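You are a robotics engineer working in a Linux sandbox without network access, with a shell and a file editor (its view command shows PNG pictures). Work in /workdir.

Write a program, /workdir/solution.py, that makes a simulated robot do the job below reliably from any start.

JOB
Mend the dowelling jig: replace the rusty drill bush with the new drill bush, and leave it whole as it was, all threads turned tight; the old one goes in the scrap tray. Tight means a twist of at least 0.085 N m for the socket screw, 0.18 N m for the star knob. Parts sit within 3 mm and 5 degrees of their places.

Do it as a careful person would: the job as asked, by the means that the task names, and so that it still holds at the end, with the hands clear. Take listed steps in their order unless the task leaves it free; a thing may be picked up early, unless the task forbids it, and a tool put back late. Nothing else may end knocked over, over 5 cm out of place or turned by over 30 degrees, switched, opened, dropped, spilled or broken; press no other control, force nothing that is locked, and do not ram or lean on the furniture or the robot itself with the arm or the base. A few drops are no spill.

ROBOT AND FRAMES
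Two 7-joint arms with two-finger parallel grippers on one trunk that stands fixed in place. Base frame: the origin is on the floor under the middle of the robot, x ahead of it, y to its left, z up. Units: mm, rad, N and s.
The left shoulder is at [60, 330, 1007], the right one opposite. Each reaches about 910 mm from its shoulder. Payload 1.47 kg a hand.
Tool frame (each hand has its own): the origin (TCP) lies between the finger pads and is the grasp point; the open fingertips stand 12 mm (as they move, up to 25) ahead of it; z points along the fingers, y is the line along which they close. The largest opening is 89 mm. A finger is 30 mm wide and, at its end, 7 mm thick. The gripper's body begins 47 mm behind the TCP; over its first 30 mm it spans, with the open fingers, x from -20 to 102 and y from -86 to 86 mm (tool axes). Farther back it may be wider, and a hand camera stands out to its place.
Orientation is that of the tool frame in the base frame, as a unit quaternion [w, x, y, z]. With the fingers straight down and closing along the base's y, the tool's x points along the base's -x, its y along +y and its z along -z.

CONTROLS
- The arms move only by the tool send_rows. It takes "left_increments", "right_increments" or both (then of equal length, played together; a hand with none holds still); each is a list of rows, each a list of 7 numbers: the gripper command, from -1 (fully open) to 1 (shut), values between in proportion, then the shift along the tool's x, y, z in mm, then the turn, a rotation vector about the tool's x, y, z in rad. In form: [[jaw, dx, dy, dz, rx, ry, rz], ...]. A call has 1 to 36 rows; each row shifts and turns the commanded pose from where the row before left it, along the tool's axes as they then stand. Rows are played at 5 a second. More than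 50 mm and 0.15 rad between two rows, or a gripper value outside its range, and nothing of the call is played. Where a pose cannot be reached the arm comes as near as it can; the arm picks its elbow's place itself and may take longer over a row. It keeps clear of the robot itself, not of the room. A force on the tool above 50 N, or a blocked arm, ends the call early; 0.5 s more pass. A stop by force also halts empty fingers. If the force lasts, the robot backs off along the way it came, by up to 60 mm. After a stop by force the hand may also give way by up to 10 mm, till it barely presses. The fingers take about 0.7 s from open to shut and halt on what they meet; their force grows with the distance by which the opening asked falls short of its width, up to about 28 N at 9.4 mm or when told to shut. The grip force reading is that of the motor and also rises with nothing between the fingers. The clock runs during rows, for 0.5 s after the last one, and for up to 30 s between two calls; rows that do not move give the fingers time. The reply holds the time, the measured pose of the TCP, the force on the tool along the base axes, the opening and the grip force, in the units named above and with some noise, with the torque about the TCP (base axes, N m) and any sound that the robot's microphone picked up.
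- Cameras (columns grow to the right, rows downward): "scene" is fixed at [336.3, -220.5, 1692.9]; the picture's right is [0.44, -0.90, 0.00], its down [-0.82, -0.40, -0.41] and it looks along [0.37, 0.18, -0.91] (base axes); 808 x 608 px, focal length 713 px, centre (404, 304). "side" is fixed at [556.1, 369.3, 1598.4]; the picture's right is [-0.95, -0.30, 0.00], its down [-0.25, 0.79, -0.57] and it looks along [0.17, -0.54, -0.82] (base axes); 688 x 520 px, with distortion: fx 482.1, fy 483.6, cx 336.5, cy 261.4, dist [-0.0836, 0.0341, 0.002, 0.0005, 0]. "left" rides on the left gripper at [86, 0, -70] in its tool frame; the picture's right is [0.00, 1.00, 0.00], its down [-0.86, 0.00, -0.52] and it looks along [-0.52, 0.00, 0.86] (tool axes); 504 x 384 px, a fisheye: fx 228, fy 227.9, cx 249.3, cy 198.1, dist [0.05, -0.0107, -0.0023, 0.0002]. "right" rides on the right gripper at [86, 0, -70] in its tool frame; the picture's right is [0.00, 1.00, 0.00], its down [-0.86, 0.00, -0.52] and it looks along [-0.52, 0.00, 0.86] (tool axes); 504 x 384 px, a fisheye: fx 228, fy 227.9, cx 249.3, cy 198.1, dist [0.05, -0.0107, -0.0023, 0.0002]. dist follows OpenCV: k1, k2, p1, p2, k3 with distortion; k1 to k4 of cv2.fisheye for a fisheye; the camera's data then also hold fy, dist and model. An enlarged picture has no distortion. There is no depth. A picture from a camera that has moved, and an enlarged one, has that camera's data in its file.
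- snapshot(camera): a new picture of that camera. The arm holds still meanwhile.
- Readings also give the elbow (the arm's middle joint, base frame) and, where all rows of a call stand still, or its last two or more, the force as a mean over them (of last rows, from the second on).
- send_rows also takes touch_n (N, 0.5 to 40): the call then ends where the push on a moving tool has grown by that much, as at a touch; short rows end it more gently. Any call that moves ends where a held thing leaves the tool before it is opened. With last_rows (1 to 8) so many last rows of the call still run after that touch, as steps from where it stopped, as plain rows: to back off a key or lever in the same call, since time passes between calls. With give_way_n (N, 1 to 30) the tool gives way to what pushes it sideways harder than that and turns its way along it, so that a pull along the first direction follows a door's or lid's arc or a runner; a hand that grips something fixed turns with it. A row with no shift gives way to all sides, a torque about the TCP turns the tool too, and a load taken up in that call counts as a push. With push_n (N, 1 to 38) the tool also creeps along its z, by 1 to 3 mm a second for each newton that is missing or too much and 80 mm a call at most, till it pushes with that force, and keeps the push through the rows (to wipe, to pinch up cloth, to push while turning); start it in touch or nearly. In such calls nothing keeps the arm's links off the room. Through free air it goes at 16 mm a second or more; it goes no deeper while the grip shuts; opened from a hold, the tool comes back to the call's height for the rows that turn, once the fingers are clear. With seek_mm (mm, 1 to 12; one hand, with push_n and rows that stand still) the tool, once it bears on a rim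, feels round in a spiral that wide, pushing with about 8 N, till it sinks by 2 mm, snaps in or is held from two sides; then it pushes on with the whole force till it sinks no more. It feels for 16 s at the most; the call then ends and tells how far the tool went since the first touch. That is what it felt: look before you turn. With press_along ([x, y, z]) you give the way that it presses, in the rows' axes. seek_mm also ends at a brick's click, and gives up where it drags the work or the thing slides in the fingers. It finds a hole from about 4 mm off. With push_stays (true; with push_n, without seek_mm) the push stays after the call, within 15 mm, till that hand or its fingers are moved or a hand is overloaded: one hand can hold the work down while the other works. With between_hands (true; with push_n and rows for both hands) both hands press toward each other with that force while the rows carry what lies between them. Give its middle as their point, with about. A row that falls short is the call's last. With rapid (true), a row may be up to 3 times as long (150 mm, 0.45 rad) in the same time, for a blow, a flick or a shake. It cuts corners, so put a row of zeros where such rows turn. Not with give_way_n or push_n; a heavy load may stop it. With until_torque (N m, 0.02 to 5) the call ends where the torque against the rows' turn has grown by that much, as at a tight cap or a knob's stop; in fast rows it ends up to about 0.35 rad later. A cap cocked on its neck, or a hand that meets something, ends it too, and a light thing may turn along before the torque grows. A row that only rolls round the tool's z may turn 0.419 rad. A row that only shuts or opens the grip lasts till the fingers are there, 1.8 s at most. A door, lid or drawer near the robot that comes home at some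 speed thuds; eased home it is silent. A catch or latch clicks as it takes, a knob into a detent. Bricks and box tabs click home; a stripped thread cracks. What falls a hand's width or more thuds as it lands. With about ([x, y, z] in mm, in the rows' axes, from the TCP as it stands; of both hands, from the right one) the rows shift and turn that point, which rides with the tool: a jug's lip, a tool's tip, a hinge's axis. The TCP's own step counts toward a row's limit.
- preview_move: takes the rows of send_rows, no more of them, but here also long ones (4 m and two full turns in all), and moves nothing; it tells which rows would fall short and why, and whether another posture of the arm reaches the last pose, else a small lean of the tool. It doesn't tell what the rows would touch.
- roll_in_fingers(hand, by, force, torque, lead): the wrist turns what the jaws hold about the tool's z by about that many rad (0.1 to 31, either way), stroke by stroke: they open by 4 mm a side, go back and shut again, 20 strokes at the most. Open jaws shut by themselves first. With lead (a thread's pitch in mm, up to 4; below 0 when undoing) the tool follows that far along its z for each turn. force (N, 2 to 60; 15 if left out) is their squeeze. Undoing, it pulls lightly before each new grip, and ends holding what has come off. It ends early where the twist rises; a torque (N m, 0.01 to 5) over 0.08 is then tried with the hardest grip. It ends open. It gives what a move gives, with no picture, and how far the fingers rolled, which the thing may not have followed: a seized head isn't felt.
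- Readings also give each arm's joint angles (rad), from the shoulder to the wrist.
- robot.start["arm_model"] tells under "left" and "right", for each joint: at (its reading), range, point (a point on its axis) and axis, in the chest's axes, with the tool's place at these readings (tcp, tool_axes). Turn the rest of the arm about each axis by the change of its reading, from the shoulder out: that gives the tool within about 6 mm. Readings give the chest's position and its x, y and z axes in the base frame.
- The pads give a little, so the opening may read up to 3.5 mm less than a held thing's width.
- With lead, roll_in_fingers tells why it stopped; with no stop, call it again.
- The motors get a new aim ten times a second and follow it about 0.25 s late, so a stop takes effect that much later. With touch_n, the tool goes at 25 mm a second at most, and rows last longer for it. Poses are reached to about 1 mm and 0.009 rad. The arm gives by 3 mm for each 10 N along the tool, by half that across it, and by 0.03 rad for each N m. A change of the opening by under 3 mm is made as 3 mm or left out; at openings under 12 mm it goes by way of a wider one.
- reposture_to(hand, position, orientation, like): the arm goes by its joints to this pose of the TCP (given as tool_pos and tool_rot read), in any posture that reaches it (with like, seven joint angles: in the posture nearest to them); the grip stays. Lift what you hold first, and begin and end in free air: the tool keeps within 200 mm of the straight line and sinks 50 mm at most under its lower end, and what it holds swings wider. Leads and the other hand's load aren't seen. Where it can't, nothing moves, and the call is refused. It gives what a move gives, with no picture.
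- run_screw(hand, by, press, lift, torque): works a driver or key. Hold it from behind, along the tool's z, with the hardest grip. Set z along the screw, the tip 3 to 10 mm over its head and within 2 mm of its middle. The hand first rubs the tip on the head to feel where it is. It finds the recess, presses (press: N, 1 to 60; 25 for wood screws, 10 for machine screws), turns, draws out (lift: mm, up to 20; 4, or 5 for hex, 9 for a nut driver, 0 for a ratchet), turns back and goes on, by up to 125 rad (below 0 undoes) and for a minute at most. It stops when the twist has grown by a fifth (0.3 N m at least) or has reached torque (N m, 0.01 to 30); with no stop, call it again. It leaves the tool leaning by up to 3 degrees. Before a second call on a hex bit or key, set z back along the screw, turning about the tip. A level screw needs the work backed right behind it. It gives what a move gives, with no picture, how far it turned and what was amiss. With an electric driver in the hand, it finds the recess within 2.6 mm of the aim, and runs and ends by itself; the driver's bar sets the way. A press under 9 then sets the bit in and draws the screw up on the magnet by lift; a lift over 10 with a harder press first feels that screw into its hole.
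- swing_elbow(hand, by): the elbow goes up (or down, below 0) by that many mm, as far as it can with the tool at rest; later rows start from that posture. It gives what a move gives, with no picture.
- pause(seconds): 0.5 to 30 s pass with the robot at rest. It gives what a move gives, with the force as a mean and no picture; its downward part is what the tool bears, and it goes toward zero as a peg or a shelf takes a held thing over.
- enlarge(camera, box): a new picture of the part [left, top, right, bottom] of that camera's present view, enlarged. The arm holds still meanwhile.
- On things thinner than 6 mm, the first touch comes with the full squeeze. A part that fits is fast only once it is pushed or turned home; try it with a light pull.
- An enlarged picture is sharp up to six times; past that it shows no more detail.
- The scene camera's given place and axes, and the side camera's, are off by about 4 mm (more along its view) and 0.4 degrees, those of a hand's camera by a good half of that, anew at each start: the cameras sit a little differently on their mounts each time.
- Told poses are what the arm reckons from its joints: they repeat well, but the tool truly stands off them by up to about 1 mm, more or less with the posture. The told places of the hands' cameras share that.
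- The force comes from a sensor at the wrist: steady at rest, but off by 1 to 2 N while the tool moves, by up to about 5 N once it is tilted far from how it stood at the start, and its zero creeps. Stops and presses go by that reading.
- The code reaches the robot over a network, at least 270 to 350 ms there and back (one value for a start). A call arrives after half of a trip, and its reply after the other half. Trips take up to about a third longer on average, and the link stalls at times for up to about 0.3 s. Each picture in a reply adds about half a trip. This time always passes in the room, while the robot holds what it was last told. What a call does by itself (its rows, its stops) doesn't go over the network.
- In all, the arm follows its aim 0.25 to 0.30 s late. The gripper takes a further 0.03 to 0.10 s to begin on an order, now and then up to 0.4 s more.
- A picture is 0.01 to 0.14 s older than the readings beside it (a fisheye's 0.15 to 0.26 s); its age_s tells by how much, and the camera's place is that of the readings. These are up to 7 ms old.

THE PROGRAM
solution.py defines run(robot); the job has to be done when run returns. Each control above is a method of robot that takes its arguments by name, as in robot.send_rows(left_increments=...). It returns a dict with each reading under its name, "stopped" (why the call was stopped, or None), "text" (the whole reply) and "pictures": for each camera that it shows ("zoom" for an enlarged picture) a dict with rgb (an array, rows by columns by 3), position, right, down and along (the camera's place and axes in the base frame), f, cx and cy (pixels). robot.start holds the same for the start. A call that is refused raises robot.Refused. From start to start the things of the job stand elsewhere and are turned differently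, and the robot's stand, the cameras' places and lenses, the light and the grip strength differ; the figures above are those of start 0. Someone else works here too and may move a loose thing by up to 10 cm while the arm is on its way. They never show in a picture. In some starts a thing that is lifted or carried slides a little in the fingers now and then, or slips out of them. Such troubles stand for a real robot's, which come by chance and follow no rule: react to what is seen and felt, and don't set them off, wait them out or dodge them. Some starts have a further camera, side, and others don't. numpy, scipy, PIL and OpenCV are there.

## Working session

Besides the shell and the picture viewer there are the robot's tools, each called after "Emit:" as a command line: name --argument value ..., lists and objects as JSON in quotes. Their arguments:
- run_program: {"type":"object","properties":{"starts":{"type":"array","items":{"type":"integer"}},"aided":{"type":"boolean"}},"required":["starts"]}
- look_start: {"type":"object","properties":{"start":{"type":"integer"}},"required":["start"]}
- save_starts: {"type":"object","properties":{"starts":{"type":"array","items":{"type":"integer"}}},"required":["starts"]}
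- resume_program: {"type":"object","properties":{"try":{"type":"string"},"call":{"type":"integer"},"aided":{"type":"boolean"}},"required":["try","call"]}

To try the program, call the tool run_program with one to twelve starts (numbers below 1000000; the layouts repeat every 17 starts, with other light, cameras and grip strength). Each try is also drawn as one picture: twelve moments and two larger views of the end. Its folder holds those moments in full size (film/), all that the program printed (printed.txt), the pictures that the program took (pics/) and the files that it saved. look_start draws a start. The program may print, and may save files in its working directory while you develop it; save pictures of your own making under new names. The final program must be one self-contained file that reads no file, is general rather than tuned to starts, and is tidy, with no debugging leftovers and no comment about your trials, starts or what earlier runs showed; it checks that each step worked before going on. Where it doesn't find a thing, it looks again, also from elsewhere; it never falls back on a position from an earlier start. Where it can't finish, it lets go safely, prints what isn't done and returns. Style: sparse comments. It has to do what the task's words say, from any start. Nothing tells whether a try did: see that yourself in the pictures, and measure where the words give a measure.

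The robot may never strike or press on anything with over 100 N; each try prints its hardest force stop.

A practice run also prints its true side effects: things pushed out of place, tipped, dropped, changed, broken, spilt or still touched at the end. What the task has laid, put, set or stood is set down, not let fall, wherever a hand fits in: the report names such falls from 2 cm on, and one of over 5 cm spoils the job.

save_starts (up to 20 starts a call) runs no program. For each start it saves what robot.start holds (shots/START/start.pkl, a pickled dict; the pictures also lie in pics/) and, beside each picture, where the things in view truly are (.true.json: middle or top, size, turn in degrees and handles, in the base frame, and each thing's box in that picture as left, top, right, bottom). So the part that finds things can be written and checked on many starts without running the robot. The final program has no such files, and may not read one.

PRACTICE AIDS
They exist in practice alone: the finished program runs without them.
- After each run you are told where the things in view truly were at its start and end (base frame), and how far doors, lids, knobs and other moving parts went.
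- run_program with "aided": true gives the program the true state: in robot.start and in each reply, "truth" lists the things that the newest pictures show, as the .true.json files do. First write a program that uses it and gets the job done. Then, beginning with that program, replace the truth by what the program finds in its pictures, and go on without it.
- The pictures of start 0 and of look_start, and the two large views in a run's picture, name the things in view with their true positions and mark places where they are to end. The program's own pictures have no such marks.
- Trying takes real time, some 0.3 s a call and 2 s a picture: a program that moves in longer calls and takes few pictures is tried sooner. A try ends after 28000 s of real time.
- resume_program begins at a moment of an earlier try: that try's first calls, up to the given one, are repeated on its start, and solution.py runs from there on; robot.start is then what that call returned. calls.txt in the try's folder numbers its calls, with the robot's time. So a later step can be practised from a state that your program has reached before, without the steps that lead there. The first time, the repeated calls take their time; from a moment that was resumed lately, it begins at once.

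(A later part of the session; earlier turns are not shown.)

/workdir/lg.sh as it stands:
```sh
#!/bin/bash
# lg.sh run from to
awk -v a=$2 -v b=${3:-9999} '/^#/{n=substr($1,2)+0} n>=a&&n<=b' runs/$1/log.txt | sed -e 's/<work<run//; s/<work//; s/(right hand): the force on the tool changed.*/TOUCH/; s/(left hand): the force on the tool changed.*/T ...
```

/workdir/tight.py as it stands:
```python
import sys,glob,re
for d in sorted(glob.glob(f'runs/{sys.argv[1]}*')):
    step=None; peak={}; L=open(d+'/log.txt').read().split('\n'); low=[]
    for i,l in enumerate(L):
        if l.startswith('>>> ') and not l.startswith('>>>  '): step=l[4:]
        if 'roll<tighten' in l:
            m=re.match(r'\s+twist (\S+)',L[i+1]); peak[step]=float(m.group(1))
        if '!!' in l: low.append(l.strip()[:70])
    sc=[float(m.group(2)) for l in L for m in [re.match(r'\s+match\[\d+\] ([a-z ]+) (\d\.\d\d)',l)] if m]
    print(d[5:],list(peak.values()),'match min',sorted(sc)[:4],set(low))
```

Emit:
run_program --starts '[3001,3002,3003,3004,3005,3006,3007,3008,3009,3010,3011,3012]'

```text
start 3001: the program ran to its end; ended at 1364 s after 579 calls; force stops 0; side effects: none; picture: runs/039_start3001/film.png
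truly, at the start (base frame, mm): dowelling jig body middle [605.0, -185.0, 782.0], turned -95.0 degrees; drill bush middle [598.0, -152.0, 779.0], turned -95.0 degrees; drill bush middle [685.0, 147.0, 769.0], turned -123.0 degrees; drill bush middle [592.0, -216.0, 779.0], turned -95.0 degrees; keeper plate middle [605.0, -185.0, 792.0], turned -95.0 degrees; stop bar middle [622.0, -186.0, 801.0], turned -95.0 degrees; socket screw middle [600.0, -127.0, 786.0], turned -95.0 degrees; socket screw middle [589.0, -240.0, 786.0], turned -95.0 degrees; star knob middle [622.0, -186.0, 820.0], turned -95.0 degrees; rusty drill bush middle [595.0, -184.0, 779.0], turned -95.0 degrees; scrap tray top [790.0, -400.0, 753.0], turned -90.0 degrees; tee handle hex key middle [633.0, -399.0, 810.0], turned -90.0 degrees; jig repair job board middle [705.0, -150.0, 767.0], turned -90.0 degrees; scrap tray middle [790.0, -400.0, 760.0], turned -90.0 degrees
truly, at the end (base frame, mm): dowelling jig body middle [606.0, -188.0, 782.0], turned -99.0 degrees; drill bush middle [601.0, -155.0, 779.0], turned -99.0 degrees; drill bush middle [596.0, -186.0, 779.0], turned -152.0 degrees; drill bush middle [591.0, -218.0, 779.0], turned -99.0 degrees; keeper plate middle [606.0, -188.0, 792.0], turned -99.0 degrees; stop bar middle [623.0, -191.0, 801.0], turned -99.0 degrees; socket screw middle [605.0, -130.0, 786.0], turned 0.0 degrees; socket screw middle [587.0, -243.0, 786.0], turned -70.0 degrees; star knob middle [623.0, -190.0, 820.0], turned -84.0 degrees; rusty drill bush middle [791.0, -399.0, 773.0], turned 30.0 degrees; scrap tray top [790.0, -400.0, 753.0], turned -90.0 degrees; tee handle hex key middle [635.0, -400.0, 810.0], turned -90.0 degrees; buffing cloth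 middle [728.0, -709.0, 759.0], its own corners [[616.0, -733.0, 741.0], [723.0, -730.0, 741.0], [851.0, -631.0, 741.0], [709.0, -764.0, 762.0]], 20% lying open; scrap tray middle [790.0, -400.0, 760.0], turned -90.0 degrees
#579 The jig is mended.

start 3002: the program ran to its end; ended at 1401 s after 577 calls; force stops 0; side effects: none; picture: runs/039_start3002/film.png
truly, at the start (base frame, mm): dowelling jig body middle [648.0, -256.0, 782.0], turned -57.0 degrees; drill bush middle [622.0, -235.0, 779.0], turned -57.0 degrees; drill bush middle [728.0, 188.0, 760.0], turned 95.0 degrees; drill bush middle [658.0, -289.0, 779.0], turned -57.0 degrees; keeper plate middle [648.0, -256.0, 792.0], turned -57.0 degrees; stop bar middle [663.0, -247.0, 801.0], turned -57.0 degrees; socket screw middle [609.0, -214.0, 786.0], turned -57.0 degrees; socket screw middle [671.0, -309.0, 786.0], turned -57.0 degrees; star knob middle [662.0, -247.0, 820.0], turned -57.0 degrees; rusty drill bush middle [640.0, -262.0, 779.0], turned -57.0 degrees; scrap tray top [790.0, -400.0, 753.0], turned -90.0 degrees; tee handle hex key middle [633.0, -399.0, 810.0], turned -90.0 degrees
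truly, at the end (base frame, mm): dowelling jig body middle [649.0, -256.0, 782.0], turned -56.0 degrees; drill bush middle [623.0, -236.0, 779.0], turned -51.0 degrees; drill bush middle [641.0, -262.0, 779.0], turned 72.0 degrees; drill bush middle [658.0, -288.0, 779.0], turned -56.0 degrees; keeper plate middle [649.0, -256.0, 792.0], turned -56.0 degrees; stop bar middle [663.0, -247.0, 801.0], turned -56.0 degrees; socket screw middle [609.0, -215.0, 786.0], turned 6.0 degrees; socket screw middle [672.0, -309.0, 786.0], turned 28.0 degrees; star knob middle [663.0, -247.0, 820.0], turned -49.0 degrees; rusty drill bush middle [789.0, -399.0, 773.0], turned 76.0 degrees; scrap tray top [790.0, -400.0, 753.0], turned -90.0 degrees; tee handle hex key middle [636.0, -401.0, 810.0], turned -90.0 degrees; buffing cloth middle [728.0, -709.0, 759.0], its own corners [[616.0, -733.0, 741.0], [723.0, -730.0, 741.0], [851.0, -631.0, 741.0], [709.0, -764.0, 762.0]], 20% lying open; scrap tray middle [790.0, -400.0, 760.0], turned -90.0 degrees
#577 The jig is mended.

start 3003: the program ran to its end; ended at 1466 s after 601 calls; force stops 0; side effects: none; picture: runs/039_start3003/film.png
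truly, at the start (base frame, mm): dowelling jig body middle [644.0, 41.0, 782.0], turned -83.0 degrees; drill bush middle [630.0, 71.0, 779.0], turned -83.0 degrees; drill bush middle [734.0, 241.0, 769.0], turned 176.0 degrees; drill bush middle [638.0, 8.0, 779.0], turned -83.0 degrees; keeper plate middle [644.0, 41.0, 792.0], turned -83.0 degrees; stop bar middle [661.0, 43.0, 801.0], turned -83.0 degrees; socket screw middle [628.0, 96.0, 786.0], turned -83.0 degrees; socket screw middle [641.0, -17.0, 786.0], turned -83.0 degrees; star knob middle [661.0, 43.0, 820.0], turned -83.0 degrees; rusty drill bush middle [634.0, 39.0, 779.0], turned -83.0 degrees; scrap tray top [790.0, -300.0, 753.0], turned -90.0 degrees; tee handle hex key middle [633.0, -299.0, 810.0], turned -90.0 degrees
truly, at the end (base frame, mm): dowelling jig body middle [642.0, 39.0, 782.0], turned -83.0 degrees; drill bush middle [628.0, 70.0, 779.0], turned -81.0 degrees; drill bush middle [632.0, 39.0, 779.0], turned 156.0 degrees; drill bush middle [636.0, 7.0, 779.0], turned -84.0 degrees; keeper plate middle [642.0, 40.0, 792.0], turned -83.0 degrees; stop bar middle [659.0, 42.0, 801.0], turned -82.0 degrees; socket screw middle [625.0, 95.0, 786.0], turned 149.0 degrees; socket screw middle [640.0, -18.0, 786.0], turned 28.0 degrees; star knob middle [659.0, 42.0, 820.0], turned -72.0 degrees; rusty drill bush middle [789.0, -299.0, 773.0], turned -150.0 degrees; scrap tray top [790.0, -300.0, 753.0], turned -90.0 degrees; buffing cloth middle [728.0, -609.0, 759.0], its own corners [[616.0, -633.0, 741.0], [723.0, -630.0, 741.0], [851.0, -531.0, 741.0], [709.0, -664.0, 762.0]], 20% lying open; tee handle hex key middle [633.0, -299.0, 810.0], turned -90.0 degrees; scrap tray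 middle [790.0, -300.0, 760.0], turned -90.0 degrees
#601 The jig is mended.

start 3004: the program ran to its end; ended at 1480 s after 613 calls; force stops 0; side effects: none; picture: runs/039_start3004/film.png
truly, at the start (base frame, mm): dowelling jig body middle [671.0, 27.0, 782.0], turned -63.0 degrees; drill bush middle [648.0, 52.0, 779.0], turned -63.0 degrees; drill bush middle [758.0, 246.0, 760.0], turned 16.0 degrees; drill bush middle [677.0, -6.0, 779.0], turned -63.0 degrees; keeper plate middle [671.0, 28.0, 792.0], turned -63.0 degrees; stop bar middle [687.0, 35.0, 801.0], turned -63.0 degrees; socket screw middle [637.0, 74.0, 786.0], turned -63.0 degrees; socket screw middle [688.0, -28.0, 786.0], turned -63.0 degrees; star knob middle [687.0, 35.0, 820.0], turned -63.0 degrees; rusty drill bush middle [662.0, 23.0, 779.0], turned -63.0 degrees; scrap tray top [790.0, -350.0, 753.0], turned -90.0 degrees; tee handle hex key middle [633.0, -349.0, 810.0], turned -90.0 degrees; jig repair job board middle [705.0, -100.0, 767.0], turned -90.0 degrees
truly, at the end (base frame, mm): dowelling jig body middle [668.0, 21.0, 782.0], turned -64.0 degrees; drill bush middle [646.0, 46.0, 779.0], turned -64.0 degrees; drill bush middle [659.0, 17.0, 779.0], turned -13.0 degrees; drill bush middle [673.0, -12.0, 779.0], turned -65.0 degrees; keeper plate middle [668.0, 22.0, 792.0], turned -64.0 degrees; stop bar middle [684.0, 29.0, 801.0], turned -64.0 degrees; socket screw middle [635.0, 69.0, 786.0], turned 53.0 degrees; socket screw middle [684.0, -34.0, 786.0], turned 33.0 degrees; star knob middle [684.0, 29.0, 820.0], turned -2.0 degrees; rusty drill bush middle [790.0, -349.0, 773.0], turned -90.0 degrees; scrap tray top [790.0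, -350.0, 753.0], turned -90.0 degrees; tee handle hex key middle [635.0, -350.0, 810.0], turned -90.0 degrees; buffing cloth middle [728.0, -659.0, 759.0], its own corners [[616.0, -683.0, 741.0], [723.0, -680.0, 741.0], [851.0, -581.0, 741.0], [709.0, -714.0, 762.0]], 20% lying open; scrap tray middle [790.0, -350.0, 760.0], turned -90.0 degrees
#613 The jig is mended.

start 3005: the program ran to its end; ended at 1372 s after 581 calls; force stops 0; side effects: none; picture: runs/039_start3005/film.png
truly, at the start (base frame, mm): dowelling jig body middle [689.0, -113.0, 782.0], turned -95.0 degrees; drill bush middle [682.0, -80.0, 779.0], turned -95.0 degrees; drill bush middle [791.0, 289.0, 760.0], turned -161.0 degrees; drill bush middle [677.0, -144.0, 779.0], turned -95.0 degrees; keeper plate middle [689.0, -113.0, 792.0], turned -95.0 degrees; stop bar middle [706.0, -115.0, 801.0], turned -95.0 degrees; socket screw middle [684.0, -56.0, 786.0], turned -95.0 degrees; socket screw middle [675.0, -169.0, 786.0], turned -95.0 degrees; star knob middle [706.0, -115.0, 820.0], turned -95.0 degrees; rusty drill bush middle [679.0, -112.0, 779.0], turned -95.0 degrees; scrap tray top [790.0, -300.0, 753.0], turned -90.0 degrees; tee handle hex key middle [633.0, -299.0, 810.0], turned -90.0 degrees
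truly, at the end (base frame, mm): dowelling jig body middle [683.0, -103.0, 782.0], turned -90.0 degrees; drill bush middle [673.0, -71.0, 779.0], turned -89.0 degrees; drill bush middle [673.0, -103.0, 779.0], turned 172.0 degrees; drill bush middle [673.0, -135.0, 779.0], turned -89.0 degrees; keeper plate middle [683.0, -103.0, 792.0], turned -89.0 degrees; stop bar middle [700.0, -103.0, 801.0], turned -89.0 degrees; socket screw middle [673.0, -46.0, 786.0], turned 14.0 degrees; socket screw middle [673.0, -160.0, 786.0], turned -68.0 degrees; star knob middle [700.0, -103.0, 820.0], turned -14.0 degrees; rusty drill bush middle [791.0, -299.0, 773.0], turned -31.0 degrees; scrap tray top [790.0, -300.0, 753.0], turned -90.0 degrees; buffing cloth middle [728.0, -609.0, 759.0], its own corners [[616.0, -633.0, 741.0], [723.0, -630.0, 741.0], [851.0, -531.0, 741.0], [709.0, -664.0, 762.0]], 20% lying open; tee handle hex key middle [637.0, -301.0, 810.0], turned -90.0 degrees; scrap tray middle [790.0, -300.0, 760.0], turned -90.0 degrees
#581 The jig is mended.

start 3006: the program ran to its end; ended at 1578 s after 617 calls; force stops 0; side effects: none; picture: runs/039_start3006/film.png
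truly, at the start (base frame, mm): dowelling jig body middle [701.0, -91.0, 782.0], turned -134.0 degrees; drill bush middle [716.0, -61.0, 779.0], turned -134.0 degrees; drill bush middle [713.0, 149.0, 769.0], turned -61.0 degrees; drill bush middle [672.0, -107.0, 779.0], turned -134.0 degrees; keeper plate middle [701.0, -91.0, 792.0], turned -134.0 degrees; stop bar middle [713.0, -103.0, 801.0], turned -134.0 degrees; socket screw middle [733.0, -43.0, 786.0], turned -134.0 degrees; socket screw middle [654.0, -125.0, 786.0], turned -134.0 degrees; star knob middle [713.0, -103.0, 820.0], turned -134.0 degrees; rusty drill bush middle [694.0, -84.0, 779.0], turned -134.0 degrees; scrap tray top [790.0, -350.0, 753.0], turned -90.0 degrees; tee handle hex key middle [633.0, -349.0, 810.0], turned -90.0 degrees; jig repair job board middle [705.0, -100.0, 767.0], turned -90.0 degrees
truly, at the end (base frame, mm): dowelling jig body middle [700.0, -93.0, 782.0], turned -134.0 degrees; drill bush middle [715.0, -63.0, 779.0], turned -131.0 degrees; drill bush middle [693.0, -86.0, 779.0], turned -133.0 degrees; drill bush middle [671.0, -109.0, 779.0], turned -134.0 degrees; keeper plate middle [701.0, -92.0, 792.0], turned -133.0 degrees; stop bar middle [713.0, -104.0, 801.0], turned -134.0 degrees; socket screw middle [733.0, -44.0, 786.0], turned -72.0 degrees; socket screw middle [654.0, -127.0, 786.0], turned -51.0 degrees; star knob middle [713.0, -104.0, 820.0], turned -83.0 degrees; rusty drill bush middle [790.0, -349.0, 773.0], turned 105.0 degrees; scrap tray top [790.0, -350.0, 753.0], turned -90.0 degrees; tee handle hex key middle [636.0, -350.0, 810.0], turned -90.0 degrees; buffing cloth middle [728.0, -659.0, 759.0], its own corners [[616.0,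 -683.0, 741.0], [723.0, -680.0, 741.0], [851.0, -581.0, 741.0], [709.0, -714.0, 762.0]], 20% lying open; scrap tray middle [790.0, -350.0, 760.0], turned -90.0 degrees
#505   the stop bar is not where it was
#518   there is no way to take the stop bar
#617 The jig is mended.

start 3007: the program ran to its end; ended at 1512 s after 615 calls; force stops 0; side effects: none; picture: runs/039_start3007/film.png
truly, at the start (base frame, mm): dowelling jig body middle [634.0, -135.0, 782.0], turned -68.0 degrees; drill bush middle [613.0, -109.0, 779.0], turned -68.0 degrees; drill bush middle [755.0, 170.0, 769.0], turned -105.0 degrees; drill bush middle [636.0, -168.0, 779.0], turned -68.0 degrees; keeper plate middle [634.0, -135.0, 792.0], turned -68.0 degrees; stop bar middle [650.0, -129.0, 801.0], turned -68.0 degrees; socket screw middle [603.0, -86.0, 786.0], turned -68.0 degrees; socket screw middle [646.0, -192.0, 786.0], turned -68.0 degrees; star knob middle [650.0, -129.0, 820.0], turned -68.0 degrees; rusty drill bush middle [624.0, -139.0, 779.0], turned -68.0 degrees; scrap tray top [790.0, -350.0, 753.0], turned -90.0 degrees; tee handle hex key middle [633.0, -349.0, 810.0], turned -90.0 degrees; jig repair job board middle [705.0, -100.0, 767.0], turned -90.0 degrees
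truly, at the end (base frame, mm): dowelling jig body middle [632.0, -133.0, 782.0], turned -69.0 degrees; drill bush middle [612.0, -107.0, 779.0], turned -70.0 degrees; drill bush middle [623.0, -137.0, 779.0], turned -138.0 degrees; drill bush middle [634.0, -167.0, 779.0], turned -70.0 degrees; keeper plate middle [632.0, -133.0, 792.0], turned -69.0 degrees; stop bar middle [648.0, -127.0, 801.0], turned -69.0 degrees; socket screw middle [603.0, -83.0, 786.0], turned -49.0 degrees; socket screw middle [643.0, -190.0, 786.0], turned 74.0 degrees; star knob middle [648.0, -127.0, 820.0], turned -24.0 degrees; rusty drill bush middle [790.0, -349.0, 773.0], turned 60.0 degrees; scrap tray top [790.0, -349.0, 753.0], turned -90.0 degrees; tee handle hex key middle [635.0, -350.0, 810.0], turned -90.0 degrees; buffing cloth middle [728.0, -659.0, 759.0], its own corners [[616.0, -683.0, 741.0], [723.0, -680.0, 741.0], [851.0, -581.0, 741.0], [709.0, -714.0, 762.0]], 20% lying open; scrap tray middle [790.0, -349.0, 760.0], turned -90.0 degrees
#521   the fingers met something over the stop bar
#526   the stop bar is not where it was
#615 The jig is mended.

start 3008: the program ran to its end; ended at 1399 s after 578 calls; force stops 0; side effects: none; picture: runs/039_start3008/film.png
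truly, at the start (base frame, mm): dowelling jig body middle [648.0, -202.0, 782.0], turned -91.0 degrees; drill bush middle [639.0, -170.0, 779.0], turned -91.0 degrees; drill bush middle [778.0, 136.0, 760.0], turned -104.0 degrees; drill bush middle [637.0, -234.0, 779.0], turned -91.0 degrees; keeper plate middle [648.0, -202.0, 792.0], turned -91.0 degrees; stop bar middle [665.0, -202.0, 801.0], turned -91.0 degrees; socket screw middle [639.0, -145.0, 786.0], turned -91.0 degrees; socket screw middle [636.0, -259.0, 786.0], turned -91.0 degrees; star knob middle [665.0, -202.0, 820.0], turned -91.0 degrees; rusty drill bush middle [638.0, -202.0, 779.0], turned -91.0 degrees; scrap tray top [790.0, -450.0, 753.0], turned -90.0 degrees; tee handle hex key middle [633.0, -449.0, 810.0], turned -90.0 degrees; jig repair job board middle [705.0, -200.0, 767.0], turned -90.0 degrees
truly, at the end (base frame, mm): dowelling jig body middle [648.0, -203.0, 782.0], turned -94.0 degrees; drill bush middle [640.0, -170.0, 779.0], turned -92.0 degrees; drill bush middle [638.0, -202.0, 779.0], turned -138.0 degrees; drill bush middle [635.0, -234.0, 779.0], turned -94.0 degrees; keeper plate middle [648.0, -203.0, 792.0], turned -94.0 degrees; stop bar middle [665.0, -204.0, 801.0], turned -94.0 degrees; socket screw middle [642.0, -146.0, 786.0], turned -68.0 degrees; socket screw middle [634.0, -259.0, 786.0], turned 70.0 degrees; star knob middle [665.0, -205.0, 820.0], turned -100.0 degrees; rusty drill bush middle [792.0, -450.0, 773.0], turned -165.0 degrees; scrap tray top [791.0, -450.0, 753.0], turned -90.0 degrees; tee handle hex key middle [636.0, -450.0, 810.0], turned -90.0 degrees; scrap tray middle [791.0, -450.0, 760.0], turned -90.0 degrees; buffing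 cloth middle [728.0, -759.0, 759.0], its own corners [[616.0, -783.0, 741.0], [723.0, -780.0, 741.0], [851.0, -681.0, 741.0], [709.0, -814.0, 762.0]], 20% lying open; jig repair job board middle [706.0, -200.0, 767.0], turned -90.0 degrees
#578 The jig is mended.

start 3009: the program ran to its end; ended at 1357 s after 563 calls; force stops 0; side effects: none; picture: runs/039_start3009/film.png
truly, at the start (base frame, mm): dowelling jig body middle [637.0, -106.0, 782.0], turned -43.0 degrees; drill bush middle [607.0, -91.0, 779.0], turned -43.0 degrees; drill bush middle [662.0, 167.0, 769.0], turned -64.0 degrees; drill bush middle [654.0, -135.0, 779.0], turned -43.0 degrees; keeper plate middle [637.0, -106.0, 792.0], turned -43.0 degrees; stop bar middle [649.0, -93.0, 801.0], turned -43.0 degrees; socket screw middle [589.0, -74.0, 786.0], turned -43.0 degrees; socket screw middle [672.0, -152.0, 786.0], turned -43.0 degrees; star knob middle [649.0, -93.0, 820.0], turned -43.0 degrees; rusty drill bush middle [630.0, -113.0, 779.0], turned -43.0 degrees; scrap tray top [790.0, -350.0, 753.0], turned -90.0 degrees; tee handle hex key middle [633.0, -349.0, 810.0], turned -90.0 degrees
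truly, at the end (base frame, mm): dowelling jig body middle [636.0, -107.0, 782.0], turned -43.0 degrees; drill bush middle [606.0, -92.0, 779.0], turned -41.0 degrees; drill bush middle [629.0, -114.0, 779.0], turned -90.0 degrees; drill bush middle [652.0, -136.0, 779.0], turned -43.0 degrees; keeper plate middle [636.0, -106.0, 792.0], turned -44.0 degrees; stop bar middle [648.0, -94.0, 801.0], turned -44.0 degrees; socket screw middle [588.0, -75.0, 786.0], turned 34.0 degrees; socket screw middle [671.0, -153.0, 786.0], turned 124.0 degrees; star knob middle [648.0, -94.0, 820.0], turned -1.0 degrees; rusty drill bush middle [791.0, -349.0, 773.0], turned 75.0 degrees; scrap tray top [790.0, -350.0, 753.0], turned -90.0 degrees; tee handle hex key middle [635.0, -351.0, 810.0], turned -90.0 degrees; buffing cloth middle [728.0, -659.0, 759.0], its own corners [[616.0, -683.0, 741.0], [723.0, -680.0, 741.0], [851.0, -581.0, 741.0], [709.0, -714.0, 762.0]], 20% lying open; scrap tray middle [790.0, -350.0, 760.0], turned -90.0 degrees
#563 The jig is mended.

start 3010: the program ran to its end; ended at 1468 s after 581 calls; force stops 0; side effects: none; picture: runs/039_start3010/film.png
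truly, at the start (base frame, mm): dowelling jig body middle [619.0, -166.0, 782.0], turned -105.0 degrees; drill bush middle [618.0, -133.0, 779.0], turned -105.0 degrees; drill bush middle [832.0, 131.0, 769.0], turned 174.0 degrees; drill bush middle [601.0, -194.0, 779.0], turned -105.0 degrees; keeper plate middle [619.0, -166.0, 792.0], turned -105.0 degrees; stop bar middle [636.0, -171.0, 801.0], turned -105.0 degrees; socket screw middle [625.0, -109.0, 786.0], turned -105.0 degrees; socket screw middle [594.0, -218.0, 786.0], turned -105.0 degrees; star knob middle [636.0, -171.0, 820.0], turned -105.0 degrees; rusty drill bush middle [610.0, -163.0, 779.0], turned -105.0 degrees; scrap tray top [790.0, -350.0, 753.0], turned -90.0 degrees; tee handle hex key middle [633.0, -349.0, 810.0], turned -90.0 degrees; jig repair job board middle [705.0, -100.0, 767.0], turned -90.0 degrees
truly, at the end (base frame, mm): dowelling jig body middle [609.0, -162.0, 782.0], turned -106.0 degrees; drill bush middle [609.0, -128.0, 779.0], turned -105.0 degrees; drill bush middle [600.0, -159.0, 779.0], turned -152.0 degrees; drill bush middle [591.0, -189.0, 779.0], turned -107.0 degrees; keeper plate middle [609.0, -162.0, 792.0], turned -106.0 degrees; stop bar middle [625.0, -166.0, 801.0], turned -106.0 degrees; socket screw middle [616.0, -104.0, 786.0], turned -113.0 degrees; socket screw middle [584.0, -213.0, 786.0], turned 50.0 degrees; star knob middle [626.0, -166.0, 820.0], turned -75.0 degrees; rusty drill bush middle [790.0, -350.0, 773.0], turned 106.0 degrees; scrap tray top [790.0, -350.0, 753.0], turned -90.0 degrees; tee handle hex key middle [635.0, -351.0, 810.0], turned -89.0 degrees; buffing cloth middle [728.0, -659.0, 759.0], its own corners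 [[616.0, -683.0, 741.0], [723.0, -680.0, 741.0], [851.0, -581.0, 741.0], [709.0, -714.0, 762.0]], 20% lying open; scrap tray middle [790.0, -350.0, 760.0], turned -90.0 degrees
#39   the new bush left the fingers
#54   the new bush left the fingers
#581 The jig is mended.

start 3011: the program ran to its end; ended at 1395 s after 578 calls; force stops 0; side effects: none; picture: runs/039_start3011/film.png
truly, at the start (base frame, mm): dowelling jig body middle [704.0, -205.0, 782.0], turned -40.0 degrees; drill bush middle [673.0, -192.0, 779.0], turned -40.0 degrees; drill bush middle [840.0, 148.0, 749.0], turned 22.0 degrees; drill bush middle [722.0, -233.0, 779.0], turned -40.0 degrees; keeper plate middle [704.0, -205.0, 792.0], turned -40.0 degrees; stop bar middle [715.0, -192.0, 801.0], turned -40.0 degrees; socket screw middle [654.0, -176.0, 786.0], turned -40.0 degrees; socket screw middle [741.0, -249.0, 786.0], turned -40.0 degrees; star knob middle [715.0, -192.0, 820.0], turned -40.0 degrees; rusty drill bush middle [698.0, -213.0, 779.0], turned -40.0 degrees; scrap tray top [790.0, -450.0, 753.0], turned -90.0 degrees; tee handle hex key middle [633.0, -449.0, 810.0], turned -90.0 degrees; jig repair job board middle [705.0, -200.0, 767.0], turned -90.0 degrees
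truly, at the end (base frame, mm): dowelling jig body middle [702.0, -201.0, 782.0], turned -36.0 degrees; drill bush middle [671.0, -190.0, 779.0], turned -35.0 degrees; drill bush middle [696.0, -209.0, 779.0], turned -80.0 degrees; drill bush middle [722.0, -228.0, 779.0], turned -38.0 degrees; keeper plate middle [702.0, -201.0, 792.0], turned -36.0 degrees; stop bar middle [713.0, -187.0, 801.0], turned -36.0 degrees; socket screw middle [650.0, -176.0, 786.0], turned -3.0 degrees; socket screw middle [743.0, -242.0, 786.0], turned 45.0 degrees; star knob middle [712.0, -187.0, 820.0], turned -13.0 degrees; rusty drill bush middle [790.0, -450.0, 773.0], turned -46.0 degrees; scrap tray top [790.0, -450.0, 753.0], turned -90.0 degrees; tee handle hex key middle [635.0, -451.0, 810.0], turned -90.0 degrees; scrap tray middle [790.0, -450.0, 760.0], turned -90.0 degrees; buffing cloth middle [728.0, -759.0, 759.0], its own corners [[616.0, -783.0, 741.0], [723.0, -780.0, 741.0], [851.0, -681.0, 741.0], [709.0, -814.0, 762.0]], 20% lying open; jig repair job board middle [705.0, -200.0, 767.0], turned -90.0 degrees
#578 The jig is mended.

start 3012: the program ran to its end; ended at 1364 s after 549 calls; force stops 0; side effects: none; picture: runs/039_start3012/film.png
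truly, at the start (base frame, mm): dowelling jig body middle [656.0, -158.0, 782.0], turned -147.0 degrees; drill bush middle [678.0, -132.0, 779.0], turned -147.0 degrees; drill bush middle [743.0, 171.0, 769.0], turned -42.0 degrees; drill bush middle [624.0, -167.0, 779.0], turned -147.0 degrees; keeper plate middle [656.0, -158.0, 792.0], turned -147.0 degrees; stop bar middle [665.0, -172.0, 801.0], turned -147.0 degrees; socket screw middle [699.0, -119.0, 786.0], turned -147.0 degrees; socket screw middle [603.0, -180.0, 786.0], turned -147.0 degrees; star knob middle [665.0, -172.0, 820.0], turned -147.0 degrees; rusty drill bush middle [651.0, -149.0, 779.0], turned -147.0 degrees; scrap tray top [790.0, -350.0, 753.0], turned -90.0 degrees; tee handle hex key middle [633.0, -349.0, 810.0], turned -90.0 degrees
truly, at the end (base frame, mm): dowelling jig body middle [656.0, -161.0, 782.0], turned -149.0 degrees; drill bush middle [678.0, -136.0, 779.0], turned -149.0 degrees; drill bush middle [651.0, -152.0, 779.0], turned -135.0 degrees; drill bush middle [624.0, -169.0, 779.0], turned -149.0 degrees; keeper plate middle [656.0, -160.0, 792.0], turned -149.0 degrees; stop bar middle [666.0, -175.0, 801.0], turned -149.0 degrees; socket screw middle [700.0, -122.0, 786.0], turned -87.0 degrees; socket screw middle [602.0, -182.0, 786.0], turned -56.0 degrees; star knob middle [665.0, -175.0, 820.0], turned -146.0 degrees; rusty drill bush middle [791.0, -350.0, 773.0], turned -149.0 degrees; scrap tray top [791.0, -350.0, 753.0], turned -90.0 degrees; tee handle hex key middle [636.0, -350.0, 810.0], turned -90.0 degrees; buffing cloth middle [728.0, -659.0, 759.0], its own corners [[616.0, -683.0, 741.0], [723.0, -680.0, 741.0], [851.0, -581.0, 741.0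], [709.0, -714.0, 762.0]], 20% lying open; scrap tray middle [791.0, -350.0, 760.0], turned -90.0 degrees
#549 The jig is mended.
```

```bash
cd /workdir && python3 tight.py 039 | cut -c1-50; W=165 ./lg.sh 039_start3007 515 545 | grep -v enlarge; echo =====; W=165 ./lg.sh 039_start3006 503 545 | grep -v enlarge
```

```text
039_start3001 [0.251, 0.2, 0.36] match min [0.71, 
039_start3002 [0.262, 0.21, 0.421] match min [0.77
039_start3003 [0.27, 0.201, 0.451] match min [0.81
039_start3004 [0.29, 0.201, 0.38] match min [0.77,
039_start3005 [0.261, 0.209, 0.38] match min [0.8,
039_start3006 [0.251, 0.2, 0.361] match min [0.03,
039_start3007 [0.25, 0.2, 0.36] match min [0.3, 0.
039_start3008 [0.301, 0.2, 0.471] match min [0.83,
039_start3009 [0.351, 0.22, 0.379] match min [0.08
039_start3010 [0.281, 0.201, 0.359] match min [0.3
039_start3011 [0.301, 0.201, 0.369] match min [0.6
039_start3012 [0.271, 0.22, 0.421] match min [0.77
#515 1219s r move<withdraw<let_go<seat x3 p[ 634.6 -350.9 900.4] tilt0.3 r 1.54 w40.0 F[0.3 0.3 0.1] Tz-0.03 
#516 1220s r travel<go<check_seated<return_key x3 p[ 635.4 -289.8 916.6] tilt0.2 r 1.54 w88.4 F[-0.1 0. 1. ] Tz-0.02 
 match[69] hex key 1.00 moved 0.7 c[ 634. -350.7 810. ] yaw 89.7 tilt 0.0
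>>> fit the stop bar
 plan stop bar right w18 at [ 728. -168. 782.] slope 0 roll 1.41 -> [ 647. -127. 825.] slope 0 roll 1.55 0.0s
 plan stop bar right w18 at [ 728. -168. 782.] slope 0 roll 1.41 -> [ 647. -127. 825.] slope 0 roll 1.55 0.0s
#518 1223s r travel<go<approach<take x6 p[ 728.9 -168.2 868.6] tilt0.2 r 1.42 w59.6 F[0.3 0.1 0.3] Tz-0.01 
 match[70] stop bar 1.00 moved 1.0 c[ 728.6 -167.1 757. ] yaw -67.4 tilt 0.0
#520 1226s r move<approach<take<bring x4 p[ 728.6 -167.5 793.9] tilt0.3 r 1.41 w26.4 F[0.5 0.3 0.5] Tz-0.01 
 settled [0.01 0.39 0.1 ] 
#521 1228s r feel<approach<take<bring x4 {'touch_n': 4.0} p[ 729.4 -167. 789.3] tilt0.6 r 1.42 w26.4 F[0.2 0.3 1.1] Tz-0.02 row 4 TOUCH
>>> the fingers met something over the stop bar
#522 1229s r release<recover<make_safe<mend x1 p[ 728.7 -167.5 790.1] tilt0.2 r 1.41 w26.4 F[0.3 0.7 0.7] Tz-0.03 
#523 1231s r move<recover<make_safe<mend x5 p[ 728.9 -167.2 829.3] tilt0.2 r 1.41 w26.4 F[0.7 0.2 0.2] Tz-0.02 
 plan stop bar right w18 at [ 729. -167. 782.] slope 0 roll -1.73 -> [ 647. -127. 825.] slope 0 roll -1.60 0.1s
 plan stop bar right w18 at [ 729. -167. 782.] slope 0 roll -1.73 -> [ 647. -127. 825.] slope 0 roll -1.60 0.1s
#524 1237s r travel<go<approach<take x24 p[ 729.2 -167.1 869.1] tilt0.4 r -1.73 w59.6 F[0.2 0.4 0.5] Tz-0.02 
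 match[71] stop bar 0.30 moved 8.5 c[ 737. -168.8 757. ] yaw -67.1 tilt 0.0
 match[72] stop bar 0.55 moved 24.3 c[ 744.1 -185.8 757. ] yaw -67.0 tilt 0.0
>>> the stop bar is not where it was
 confirm stop bar near c[ 728.6 -167.1 757. ] yaw -67.4 tilt 0.0
#527 1242s r travel<go<confirm<find x13 p[ 729.3 -167.7 899.6] tilt0.2 r -0.00 w88.4 F[0.3 0.2 0.4] Tz-0.01 
#529 1251s r travel<go<confirm<find x15 p[ 728.7 -166.3 897.9] tilt0.2 r 2.00 w88.4 F[0.1 0.4 0.5] Tz-0.03 
#531 1277s r travel<go<confirm<find x30 p[ 728.7 -167. 898. ] tilt0.1 r -2.00 w88.4 F[0.3 0.3 0.5] Tz-0.02 
 confirm[75] stop bar False views 3 seated False c[ 728.6 -167.1 757. ] yaw -67.4 tilt 0.0 56.9s
#533 1312s r travel<park<leave<search x22 p[ 580.5 -540.3 979.6] tilt0.2 r -0.00 w88.4 F[0.4 0.3 0.5] Tz-0.02 
 scan[77] stop bar 0.99 c[ 758.2 -222.5 757. ] yaw 112.9 tilt 0.0 6.9s
 scan[77] stop bar 0.48 c[ 764.6 -239.9 758. ] yaw -67.9 tilt 90.0 6.9s
 scan[77] stop bar 0.30 c[ 736.4 -173.6 758. ] yaw 114.1 tilt 90.0 6.9s
 confirm stop bar near c[ 758.2 -222.5 757. ] yaw 112.9 tilt 0.0
#536 1328s r travel<go<confirm<search x14 p[ 738. -224.5 898.5] tilt0.5 r 0.00 w88.4 F[0.6 0.3 0.5] Tz-0.02 
 adopt stop bar 1.00 c[ 759.8 -222.4 757. ] yaw 113.1 tilt 0.0
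 confirm[78] stop bar True views 1 seated False c[ 759.8 -222.4 757. ] yaw -66.9 tilt 0.0 4.9s
 plan stop bar right w18 at [ 760. -222. 782.] slope 0 roll 1.32 -> [ 647. -127. 825.] slope 0 roll 1.55 0.0s
 plan stop bar right w18 at [ 760. -222. 782.] slope 0 roll 1.32 -> [ 647. -127. 825.] slope 0 roll 1.55 0.0s
#538 1337s r travel<go<approach<take x11 p[ 760.3 -222.3 858.8] tilt0.3 r 1.32 w59.6 F[0.3 0.2 0.5] Tz-0.02 
 match[79] stop bar 1.00 moved 0.4 c[ 759.5 -222.3 757. ] yaw -66.9 tilt 0.0
#540 1340s r move<approach<take<bring x4 p[ 759.2 -223. 794.5] tilt0.3 r 1.32 w26.4 F[ 0.6 0.2 -0.1] Tz-0.02 
 settled [ 0.3 0.72 -0.5 ] 
#541 1341s r feel<approach<take<bring x4 {'touch_n': 4.0} p[ 760. -221.3 782.2] tilt0.3 r 1.32 w26.4 F[0.2 0.5 0.4] Tz-0.02 
#542 1342s r shut<take<bring<install x1 p[ 760.2 -221.8 782.6] tilt0.2 r 1.32 w18.0 F[ 0.3 -0.1 0.8] Tz-0.02 
#543 1352s r travel<go<aim<insert x9 {'touch_n': 8} p[ 638. -103.1 863.9] tilt0.3 r 1.58 w18.0 F[0.2 0.1 0. ] Tz-0.01 
 match[80] jig 0.90 moved 0.7 c[ 631.1 -133.6 782.5] yaw -69.6 tilt 0.0
 inspect[81] stop bar 0.98 off [ 0.19 0.19 33.79] moved [-0.05 0.17 0.2 ] turn [ 0.5 -0.4 0.2] c[ 637.7 -103.6 838.1] yaw -69.5 tilt 0.6 
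=====
#503 1225s r travel<go<approach<take x20 p[606.7 -50.9 868.9] tilt0.3 r -0.55 w59.5 F[ 0.6 -0.7 0. ] Tz0.03 
 match[72] stop bar 0.03 moved 10.6 c[614.4 -57.7 757. ] yaw -118.1 tilt 0.0
 match[73] stop bar 0.33 moved 34.6 c[632.7 -73.3 757. ] yaw -124.2 tilt 0.0
>>> the stop bar is not where it was
#506 1228s r release<recover<make_safe<mend x1 p[606.8 -51.3 869. ] tilt0.3 r -0.55 w59.5 F[ 0.5 -0.5 -0.1] Tz0.03 
#507 1230s r move<recover<make_safe<mend x5 p[606.6 -50.5 908.3] tilt0.3 r -0.55 w59.5 F[ 0. -0.5 -0.2] Tz0.03 
 confirm stop bar near c[607. -50.2 757. ] yaw -121.4 tilt 0.0
#508 1232s r travel<go<confirm<find x5 p[607.2 -50.9 899.5] tilt0.1 r 0.00 w88.9 F[ 0.4 -0.3 0.3] Tz0.04 
#510 1241s r travel<go<confirm<find x15 p[607.1 -50.3 900. ] tilt0.1 r 1.99 w88.9 F[ 0.1 -0.3 0.3] Tz0.04 
#512 1267s r travel<go<confirm<find x29 p[607.9 -51.2 899.4] tilt0.3 r -2.00 w88.9 F[ 0.5 -0.3 0.4] Tz0.04 
 confirm[76] stop bar False views 3 seated False c[607. -50.2 757. ] yaw -121.4 tilt 0.0 54.2s
#514 1303s r travel<park<leave<search x23 p[ 578.7 -539.5 981. ] tilt0.1 r 0.00 w88.9 F[ 0.2 -0.6 0.1] Tz0.04 
 scan[78] stop bar 0.90 c[ 597.2 -131. 757. ] yaw 61.7 tilt 0.0 7.4s
 scan[78] stop bar 0.45 c[ 579.7 -161.8 758. ] yaw -119.3 tilt 90.0 7.4s
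 scan[78] stop bar 0.37 c[613. -92.9 758. ] yaw 67.2 tilt 90.0 7.4s
 confirm stop bar near c[ 597.2 -131. 757. ] yaw 61.7 tilt 0.0
#517 1321s r travel<go<confirm<search x16 p[ 597.7 -130.7 898.2] tilt0.3 r 0.01 w88.9 F[ 0.6 -0.4 0.5] Tz0.03 
 adopt stop bar 0.95 c[ 597.5 -131.4 757. ] yaw 61.8 tilt 0.0
 confirm[79] stop bar True views 1 seated False c[ 597.5 -131.4 757. ] yaw -118.2 tilt 0.0 5.4s
 plan stop bar NONE 0.0s
 plan stop bar right w18 at [607. -41. 782.] slope 0 roll -0.59 -> [ 673. -119. 825.] slope 0 roll -0.65 0.0s
 plan stop bar right w18 at [617. -31. 782.] slope 0 roll -0.59 -> [ 673. -119. 825.] slope 0 roll -0.65 0.0s
 plan stop bar right w18 at [597. -31. 782.] slope 0 roll -0.83 -> [ 673. -119. 825.] slope 0 roll -0.65 0.0s
 plan stop bar right w18 at [597. -41. 782.] slope 0 roll -0.85 -> [ 673. -119. 825.] slope 0 roll -0.65 0.0s
 plan stop bar right w18 at [597. -21. 782.] slope 0 roll -0.82 -> [ 673. -119. 825.] slope 0 roll -0.65 0.0s
 plan stop bar right w18 at [587. -31. 782.] slope 0 roll -1.09 -> [ 673. -119. 825.] slope 0 roll -0.65 0.0s
 plan stop bar right w18 at [617. -21. 782.] slope 0 roll -0.31 -> [ 673. -119. 825.] slope 0 roll -0.65 0.0s
 plan stop bar right w18 at [627. -11. 782.] slope 0 roll -0.57 -> [ 673. -119. 825.] slope 0 roll -0.65 0.0s
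 plan stop bar right w18 at [607. -1. 782.] slope 0 roll -0.54 -> [ 673. -119. 825.] slope 0 roll -0.65 0.0s
 plan stop bar right w18 at [607. -11. 782.] slope 0 roll -0.81 -> [ 673. -119. 825.] slope 0 roll -0.65 0.0s
 plan stop bar right w18 at [617. -1. 782.] slope 0 roll -0.54 -> [ 673. -119. 825.] slope 0 roll -0.65 0.0s
 plan stop bar right w18 at [627. -1. 782.] slope 0 roll -0.55 -> [ 673. -119. 825.] slope 0 roll -0.65 0.0s
 plan stop bar right w18 at [597. -21. 782.] slope 0 roll -1.08 -> [ 673. -119. 825.] slope 0 roll -0.65 0.0s
 plan stop bar right w18 at [607. -1. 782.] slope 0 roll -0.80 -> [ 673. -119. 825.] slope 0 roll -0.65 0.0s
 plan stop bar right w18 at [587. -11. 782.] slope 0 roll -1.06 -> [ 673. -119. 825.] slope 0 roll -0.65 0.0s
 plan stop bar right w18 at [617. -1. 782.] slope 0 roll -0.81 -> [ 673. -119. 825.] slope 0 roll -0.65 0.0s
 plan stop bar right w18 at [637. -1. 782.] slope 0 roll -0.30 -> [ 673. -119. 825.] slope 0 roll -0.65 0.0s
 plan stop bar right w18 at [627. -21. 782.] slope 0 roll -0.32 -> [ 673. -119. 825.] slope 0 roll -0.65 0.0s
 plan stop bar right w18 at [607. 9. 782.] slope 0 roll -0.78 -> [ 673. -119. 825.] slope 0 roll -0.65 0.0s
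 plan stop bar right w18 at [607. -1. 782.] slope 0 roll -1.06 -> [ 673. -119. 825.] slope 0 roll -0.65 0.0s
 plan stop bar right w18 at [627. -11. 782.] slope 0 roll -0.04 -> [ 673. -119. 825.] slope 0 roll -0.65 0.0s
 plan stop bar right w18 at [627. 9. 782.] slope 0 roll -0.28 -> [ 673. -119. 825.] slope 0 roll -0.65 0.0s
 plan stop bar right w18 at [637. 9. 782.] slope 0 roll -0.29 -> [ 673. -119. 825.] slope 0 roll -0.65 0.0s
 plan stop bar right w18 at [647. 9. 782.] slope 0 roll -0.29 -> [ 673. -119. 825.] slope 0 roll -0.65 0.0s
 plan stop bar right w18 at [607. 9. 782.] slope 0 roll -1.05 -> [ 673. -119. 825.] slope 0 roll -0.65 0.0s
 plan stop bar right w18 at [597. -1. 782.] slope 0 roll -1.31 -> [ 673. -119. 825.] slope 0 roll -0.65 0.0s
 plan stop bar right w18 at [627. 9. 782.] slope 0 roll -0.02 -> [ 673. -119. 825.] slope 0 roll -0.65 0.0s
 plan stop bar right w18 at [637. 9. 782.] slope 0 roll -0.02 -> [ 673. -119. 825.] slope 0 roll -0.65 0.0s
 plan stop bar right w18 at [597. 9. 782.] slope 0 roll -1.30 -> [ 673. -119. 825.] slope 0 roll -0.65 0.0s
 plan stop bar right w18 at [627. 19. 782.] slope 0 roll -0.00 -> [ 673. -119. 825.] slope 0 roll -0.65 0.0s
 plan stop bar NONE 0.1s
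 plan stop bar NONE 0.0s
 plan stop bar NONE 0.1s
 plan stop bar NONE 0.1s
 plan stop bar NONE 0.1s
 plan stop bar NONE 0.1s
 plan stop bar NONE 0.1s
 plan stop bar NONE 0.1s
 plan stop bar NONE 0.1s
 plan stop bar NONE 0.1s
 plan stop bar NONE 0.1s
 plan stop bar NONE 0.1s
 plan stop bar NONE 0.1s
 plan stop bar NONE 0.1s
>>> there is no way to take the stop bar
 confirm stop bar near c[ 597.5 -131.4 757. ] yaw -118.2 tilt 0.0
#519 1335s r travel<go<confirm<find x1 p[ 597.6 -131.4 899.3] tilt0.2 r -0.01 w88.9 F[ 0.1 -0.3 0.2] Tz0.04 
 adopt stop bar 0.95 c[ 597.4 -131. 757. ] yaw 61.8 tilt 0.0
 confirm[80] stop bar True views 1 seated False c[ 597.4 -131. 757. ] yaw -118.2 tilt 0.0 5.4s
 plan stop bar NONE 0.1s
 plan stop bar NONE 0.1s
 plan stop bar NONE 0.1s
 plan stop bar left w18 at [667. -2. 780.] slope 10 roll -1.52 -> [667. -2. 780.] slope 10 roll -1.52 0.1s
 plan stop bar right w18 at [678. 19. 782.] slope 0 roll -0.56 -> [678. 19. 782.] slope 0 roll -0.56 0.1s
 plan stop bar NONE 0.1s
 plan stop bar right w18 at [611. -73. 782.] slope 0 roll -0.64 -> [611. -73. 782.] slope 0 roll -0.64 0.1s
 plan stop bar right w18 at [620. -34. 782.] slope 0 roll -0.59 -> [620. -34. 782.] slope 0 roll -0.59 0.1s
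 plan stop bar right w18 at [628. 0. 782.] slope 0 roll -0.55 -> [628. 0. 782.] slope 0 roll -0.55 0.1s
 plan stop bar right w18 at [636. 34. 782.] slope 0 roll -0.51 -> [636. 34. 782.] slope 0 roll -0.51 0.1s
 plan stop bar NONE 0.1s
 plan stop bar right w18 at [596. -71. 782.] slope 0 roll -0.63 -> [596. -71. 782.] slope 0 roll -0.63 0.1s
 plan stop bar right w18 at [594. -31. 782.] slope 0 roll -0.57 -> [594. -31. 782.] slope 0 roll -0.57 0.0s
 plan stop bar right w18 at [593. 4. 782.] slope 0 roll -0.52 -> [593. 4. 782.] slope 0 roll -0.52 0.0s
 plan stop bar right w18 at [592. 39. 782.] slope 0 roll -0.47 -> [592. 39. 782.] slope 0 roll -0.47 0.0s
 plan stop bar right w18 at [ 589. -102. 782.] slope 0 roll -0.67 -> [ 589. -102. 782.] slope 0 roll -0.67 0.0s
#521 1347s r travel<go<nudge<make_room x12 p[ 557.5 -189.5 825.7] tilt0.2 r 0.77 w0.0 F[ 0.2 -0.2 0.7] Tz0.04 
#522 1350s r feel<nudge<make_room<mend x13 {'touch_n': 4.0} p[ 557.7 -189. 774.5] tilt0.2 r 0.77 w0.0 F[ 0.2 -0.4 0.3] Tz0.04 
#523 1357s r nudge<make_room<mend x29 {'touch_n': 14} p[627.2 -61.6 774.4] tilt0.3 r 0.94 w0.0 F[ 0. -0.7 0.2] Tz0.04 
#524 1358s r nudge<make_room<mend x2 p[624.4 -66.7 774.2] tilt0.3 r 0.93 w0.0 F[ 0.2 -0.3 0.3] Tz0.03 
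#525 1360s r move<nudge<make_room<mend x3 p[623.8 -67. 794.6] tilt0.3 r 0.93 w0.0 F[ 0. -0.4 0. ] Tz0.03 
 confirm stop bar near c[660.3 -16.9 755.9] yaw -118.2 tilt 0.0
#526 1364s r travel<go<confirm<find x13 p[660.7 -17.8 898.6] tilt0.4 r 0.00 w88.9 F[ 0.3 -0.3 0. ] Tz0.04 
 adopt stop bar 0.99 c[669.4 -12.6 757. ] yaw 57.0 tilt 0.0
 confirm[81] stop bar True views 1 seated False c[669.4 -12.6 757. ] yaw -123.0 tilt 0.0 5.1s
 plan stop bar right w18 at [671. -10. 782.] slope 10 roll -0.55 -> [ 674. -116. 826.] slope 10 roll -0.70 0.1s
 plan stop bar right w18 at [671. -10. 782.] slope 10 roll -0.55 -> [ 674. -116. 826.] slope 10 roll -0.70 0.1s
#528 1373s r travel<go<approach<take x6 p[670. -9.8 868.1] tilt9.8 r -0.55 w59.5 F[ 0. -0.5 0.3] Tz0.04 
 match[82] stop bar 1.00 moved 0.6 c[669. -12.1 757. ] yaw -123.1 tilt 0.0
#530 1376s r move<approach<take<bring x4 p[668.7 -13.6 803.6] tilt10.0 r -0.56 w26.8 F[ 0.2 -0.4 0. ] Tz0.05 
 settled [-0.25 0.6 -0.52] 
#531 1378s r feel<approach<take<bring x6 {'touch_n': 4.0} p[670.3 -9.5 782.3] tilt10.0 r -0.55 w26.8 F[-0.2 -0.3 0.5] Tz0.04 
#532 1380s r shut<take<bring<install x1 p[670.5 -9.7 782.8] tilt10.0 r -0.54 w17.9 F[-0. -0.4 0.8] Tz0.03 
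#533 1389s r travel<go<aim<insert x10 {'touch_n': 8} p[ 660.7 -136.8 864.3] tilt10.0 r -0.73 w17.9 F[-0.2 -0.3 0.2] Tz0.03 
 match[83] jig 0.92 moved 0.2 c[ 658.8 -109.4 782.5] yaw -123.3 tilt 0.0
 inspect[84] stop bar 0.98 off [-8.56 -0.43 32.36] moved [ 0.1 -0.37 -0.43] turn [0.8 0.8 0.5] c[ 658.9 -139. 839.2] yaw -123.4 tilt 1.2 
#536 1393s r travel<aim<insert<seat x1 {'touch_n': 8} p[ 675.6 -117.3 859.1] tilt9.1 r -0.69 w17.9 F[ 0.2 -0.5 0.4] Tz0.04 
#537 1394s r settle<aim<insert<seat x1 p[ 674.5 -114.6 859.3] tilt9.1 r -0.69 w17.9 F[-0.1 -0.2 0.1] Tz0.03 
#538 1396s r settle<aim<insert<seat x1 p[ 673.9 -115.8 859.1] tilt9.1 r -0.69 w17.9 F[ 0.1 -0.5 0.1] Tz0.04 
#539 1397s r settle<aim<insert<seat x1 p[ 675.2 -115.4 859. ] tilt9.1 r -0.69 w17.9 F[ 0. -0.4 0.1] Tz0.04 
 settled [-0.53 -0.42 0.09] 
#540 1398s r feel<aim<insert<seat x3 {'touch_n': 4.0} p[ 674.6 -116.3 852.4] tilt9.7 r -0.70 w17.9 F[ 0.2 -0.3 0.3] Tz0.04 
 settled [-0.31 -0.14 -0.15] steady
#542 1402s r insert<seat<install x12 {'touch_n': 8} p[ 674.6 -116.2 826.6] tilt10.0 r -0.70 w17.9 F[-1.2 -1.3 4.8] Tz0.09 
#543 1404s r release<let_go<seat<install x1 p[ 674.5 -116.2 826.4] tilt10.0 r -0.70 w26.8 F[ 0.2 -0.4 0.5] Tz0.05 
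#544 1406s r move<withdraw<let_go<seat x2 p[ 670.2 -120. 851.2] tilt9.4 r -0.70 w26.8 F[ 0. -0.6 0.2] Tz0.04 
#545 1408s r travel<go<check_seated<install x5 p[ 642. -170.4 889.4] tilt0.1 r -0.70 w88.9 F[ 0. -0.5 0.4] Tz0.03 
```

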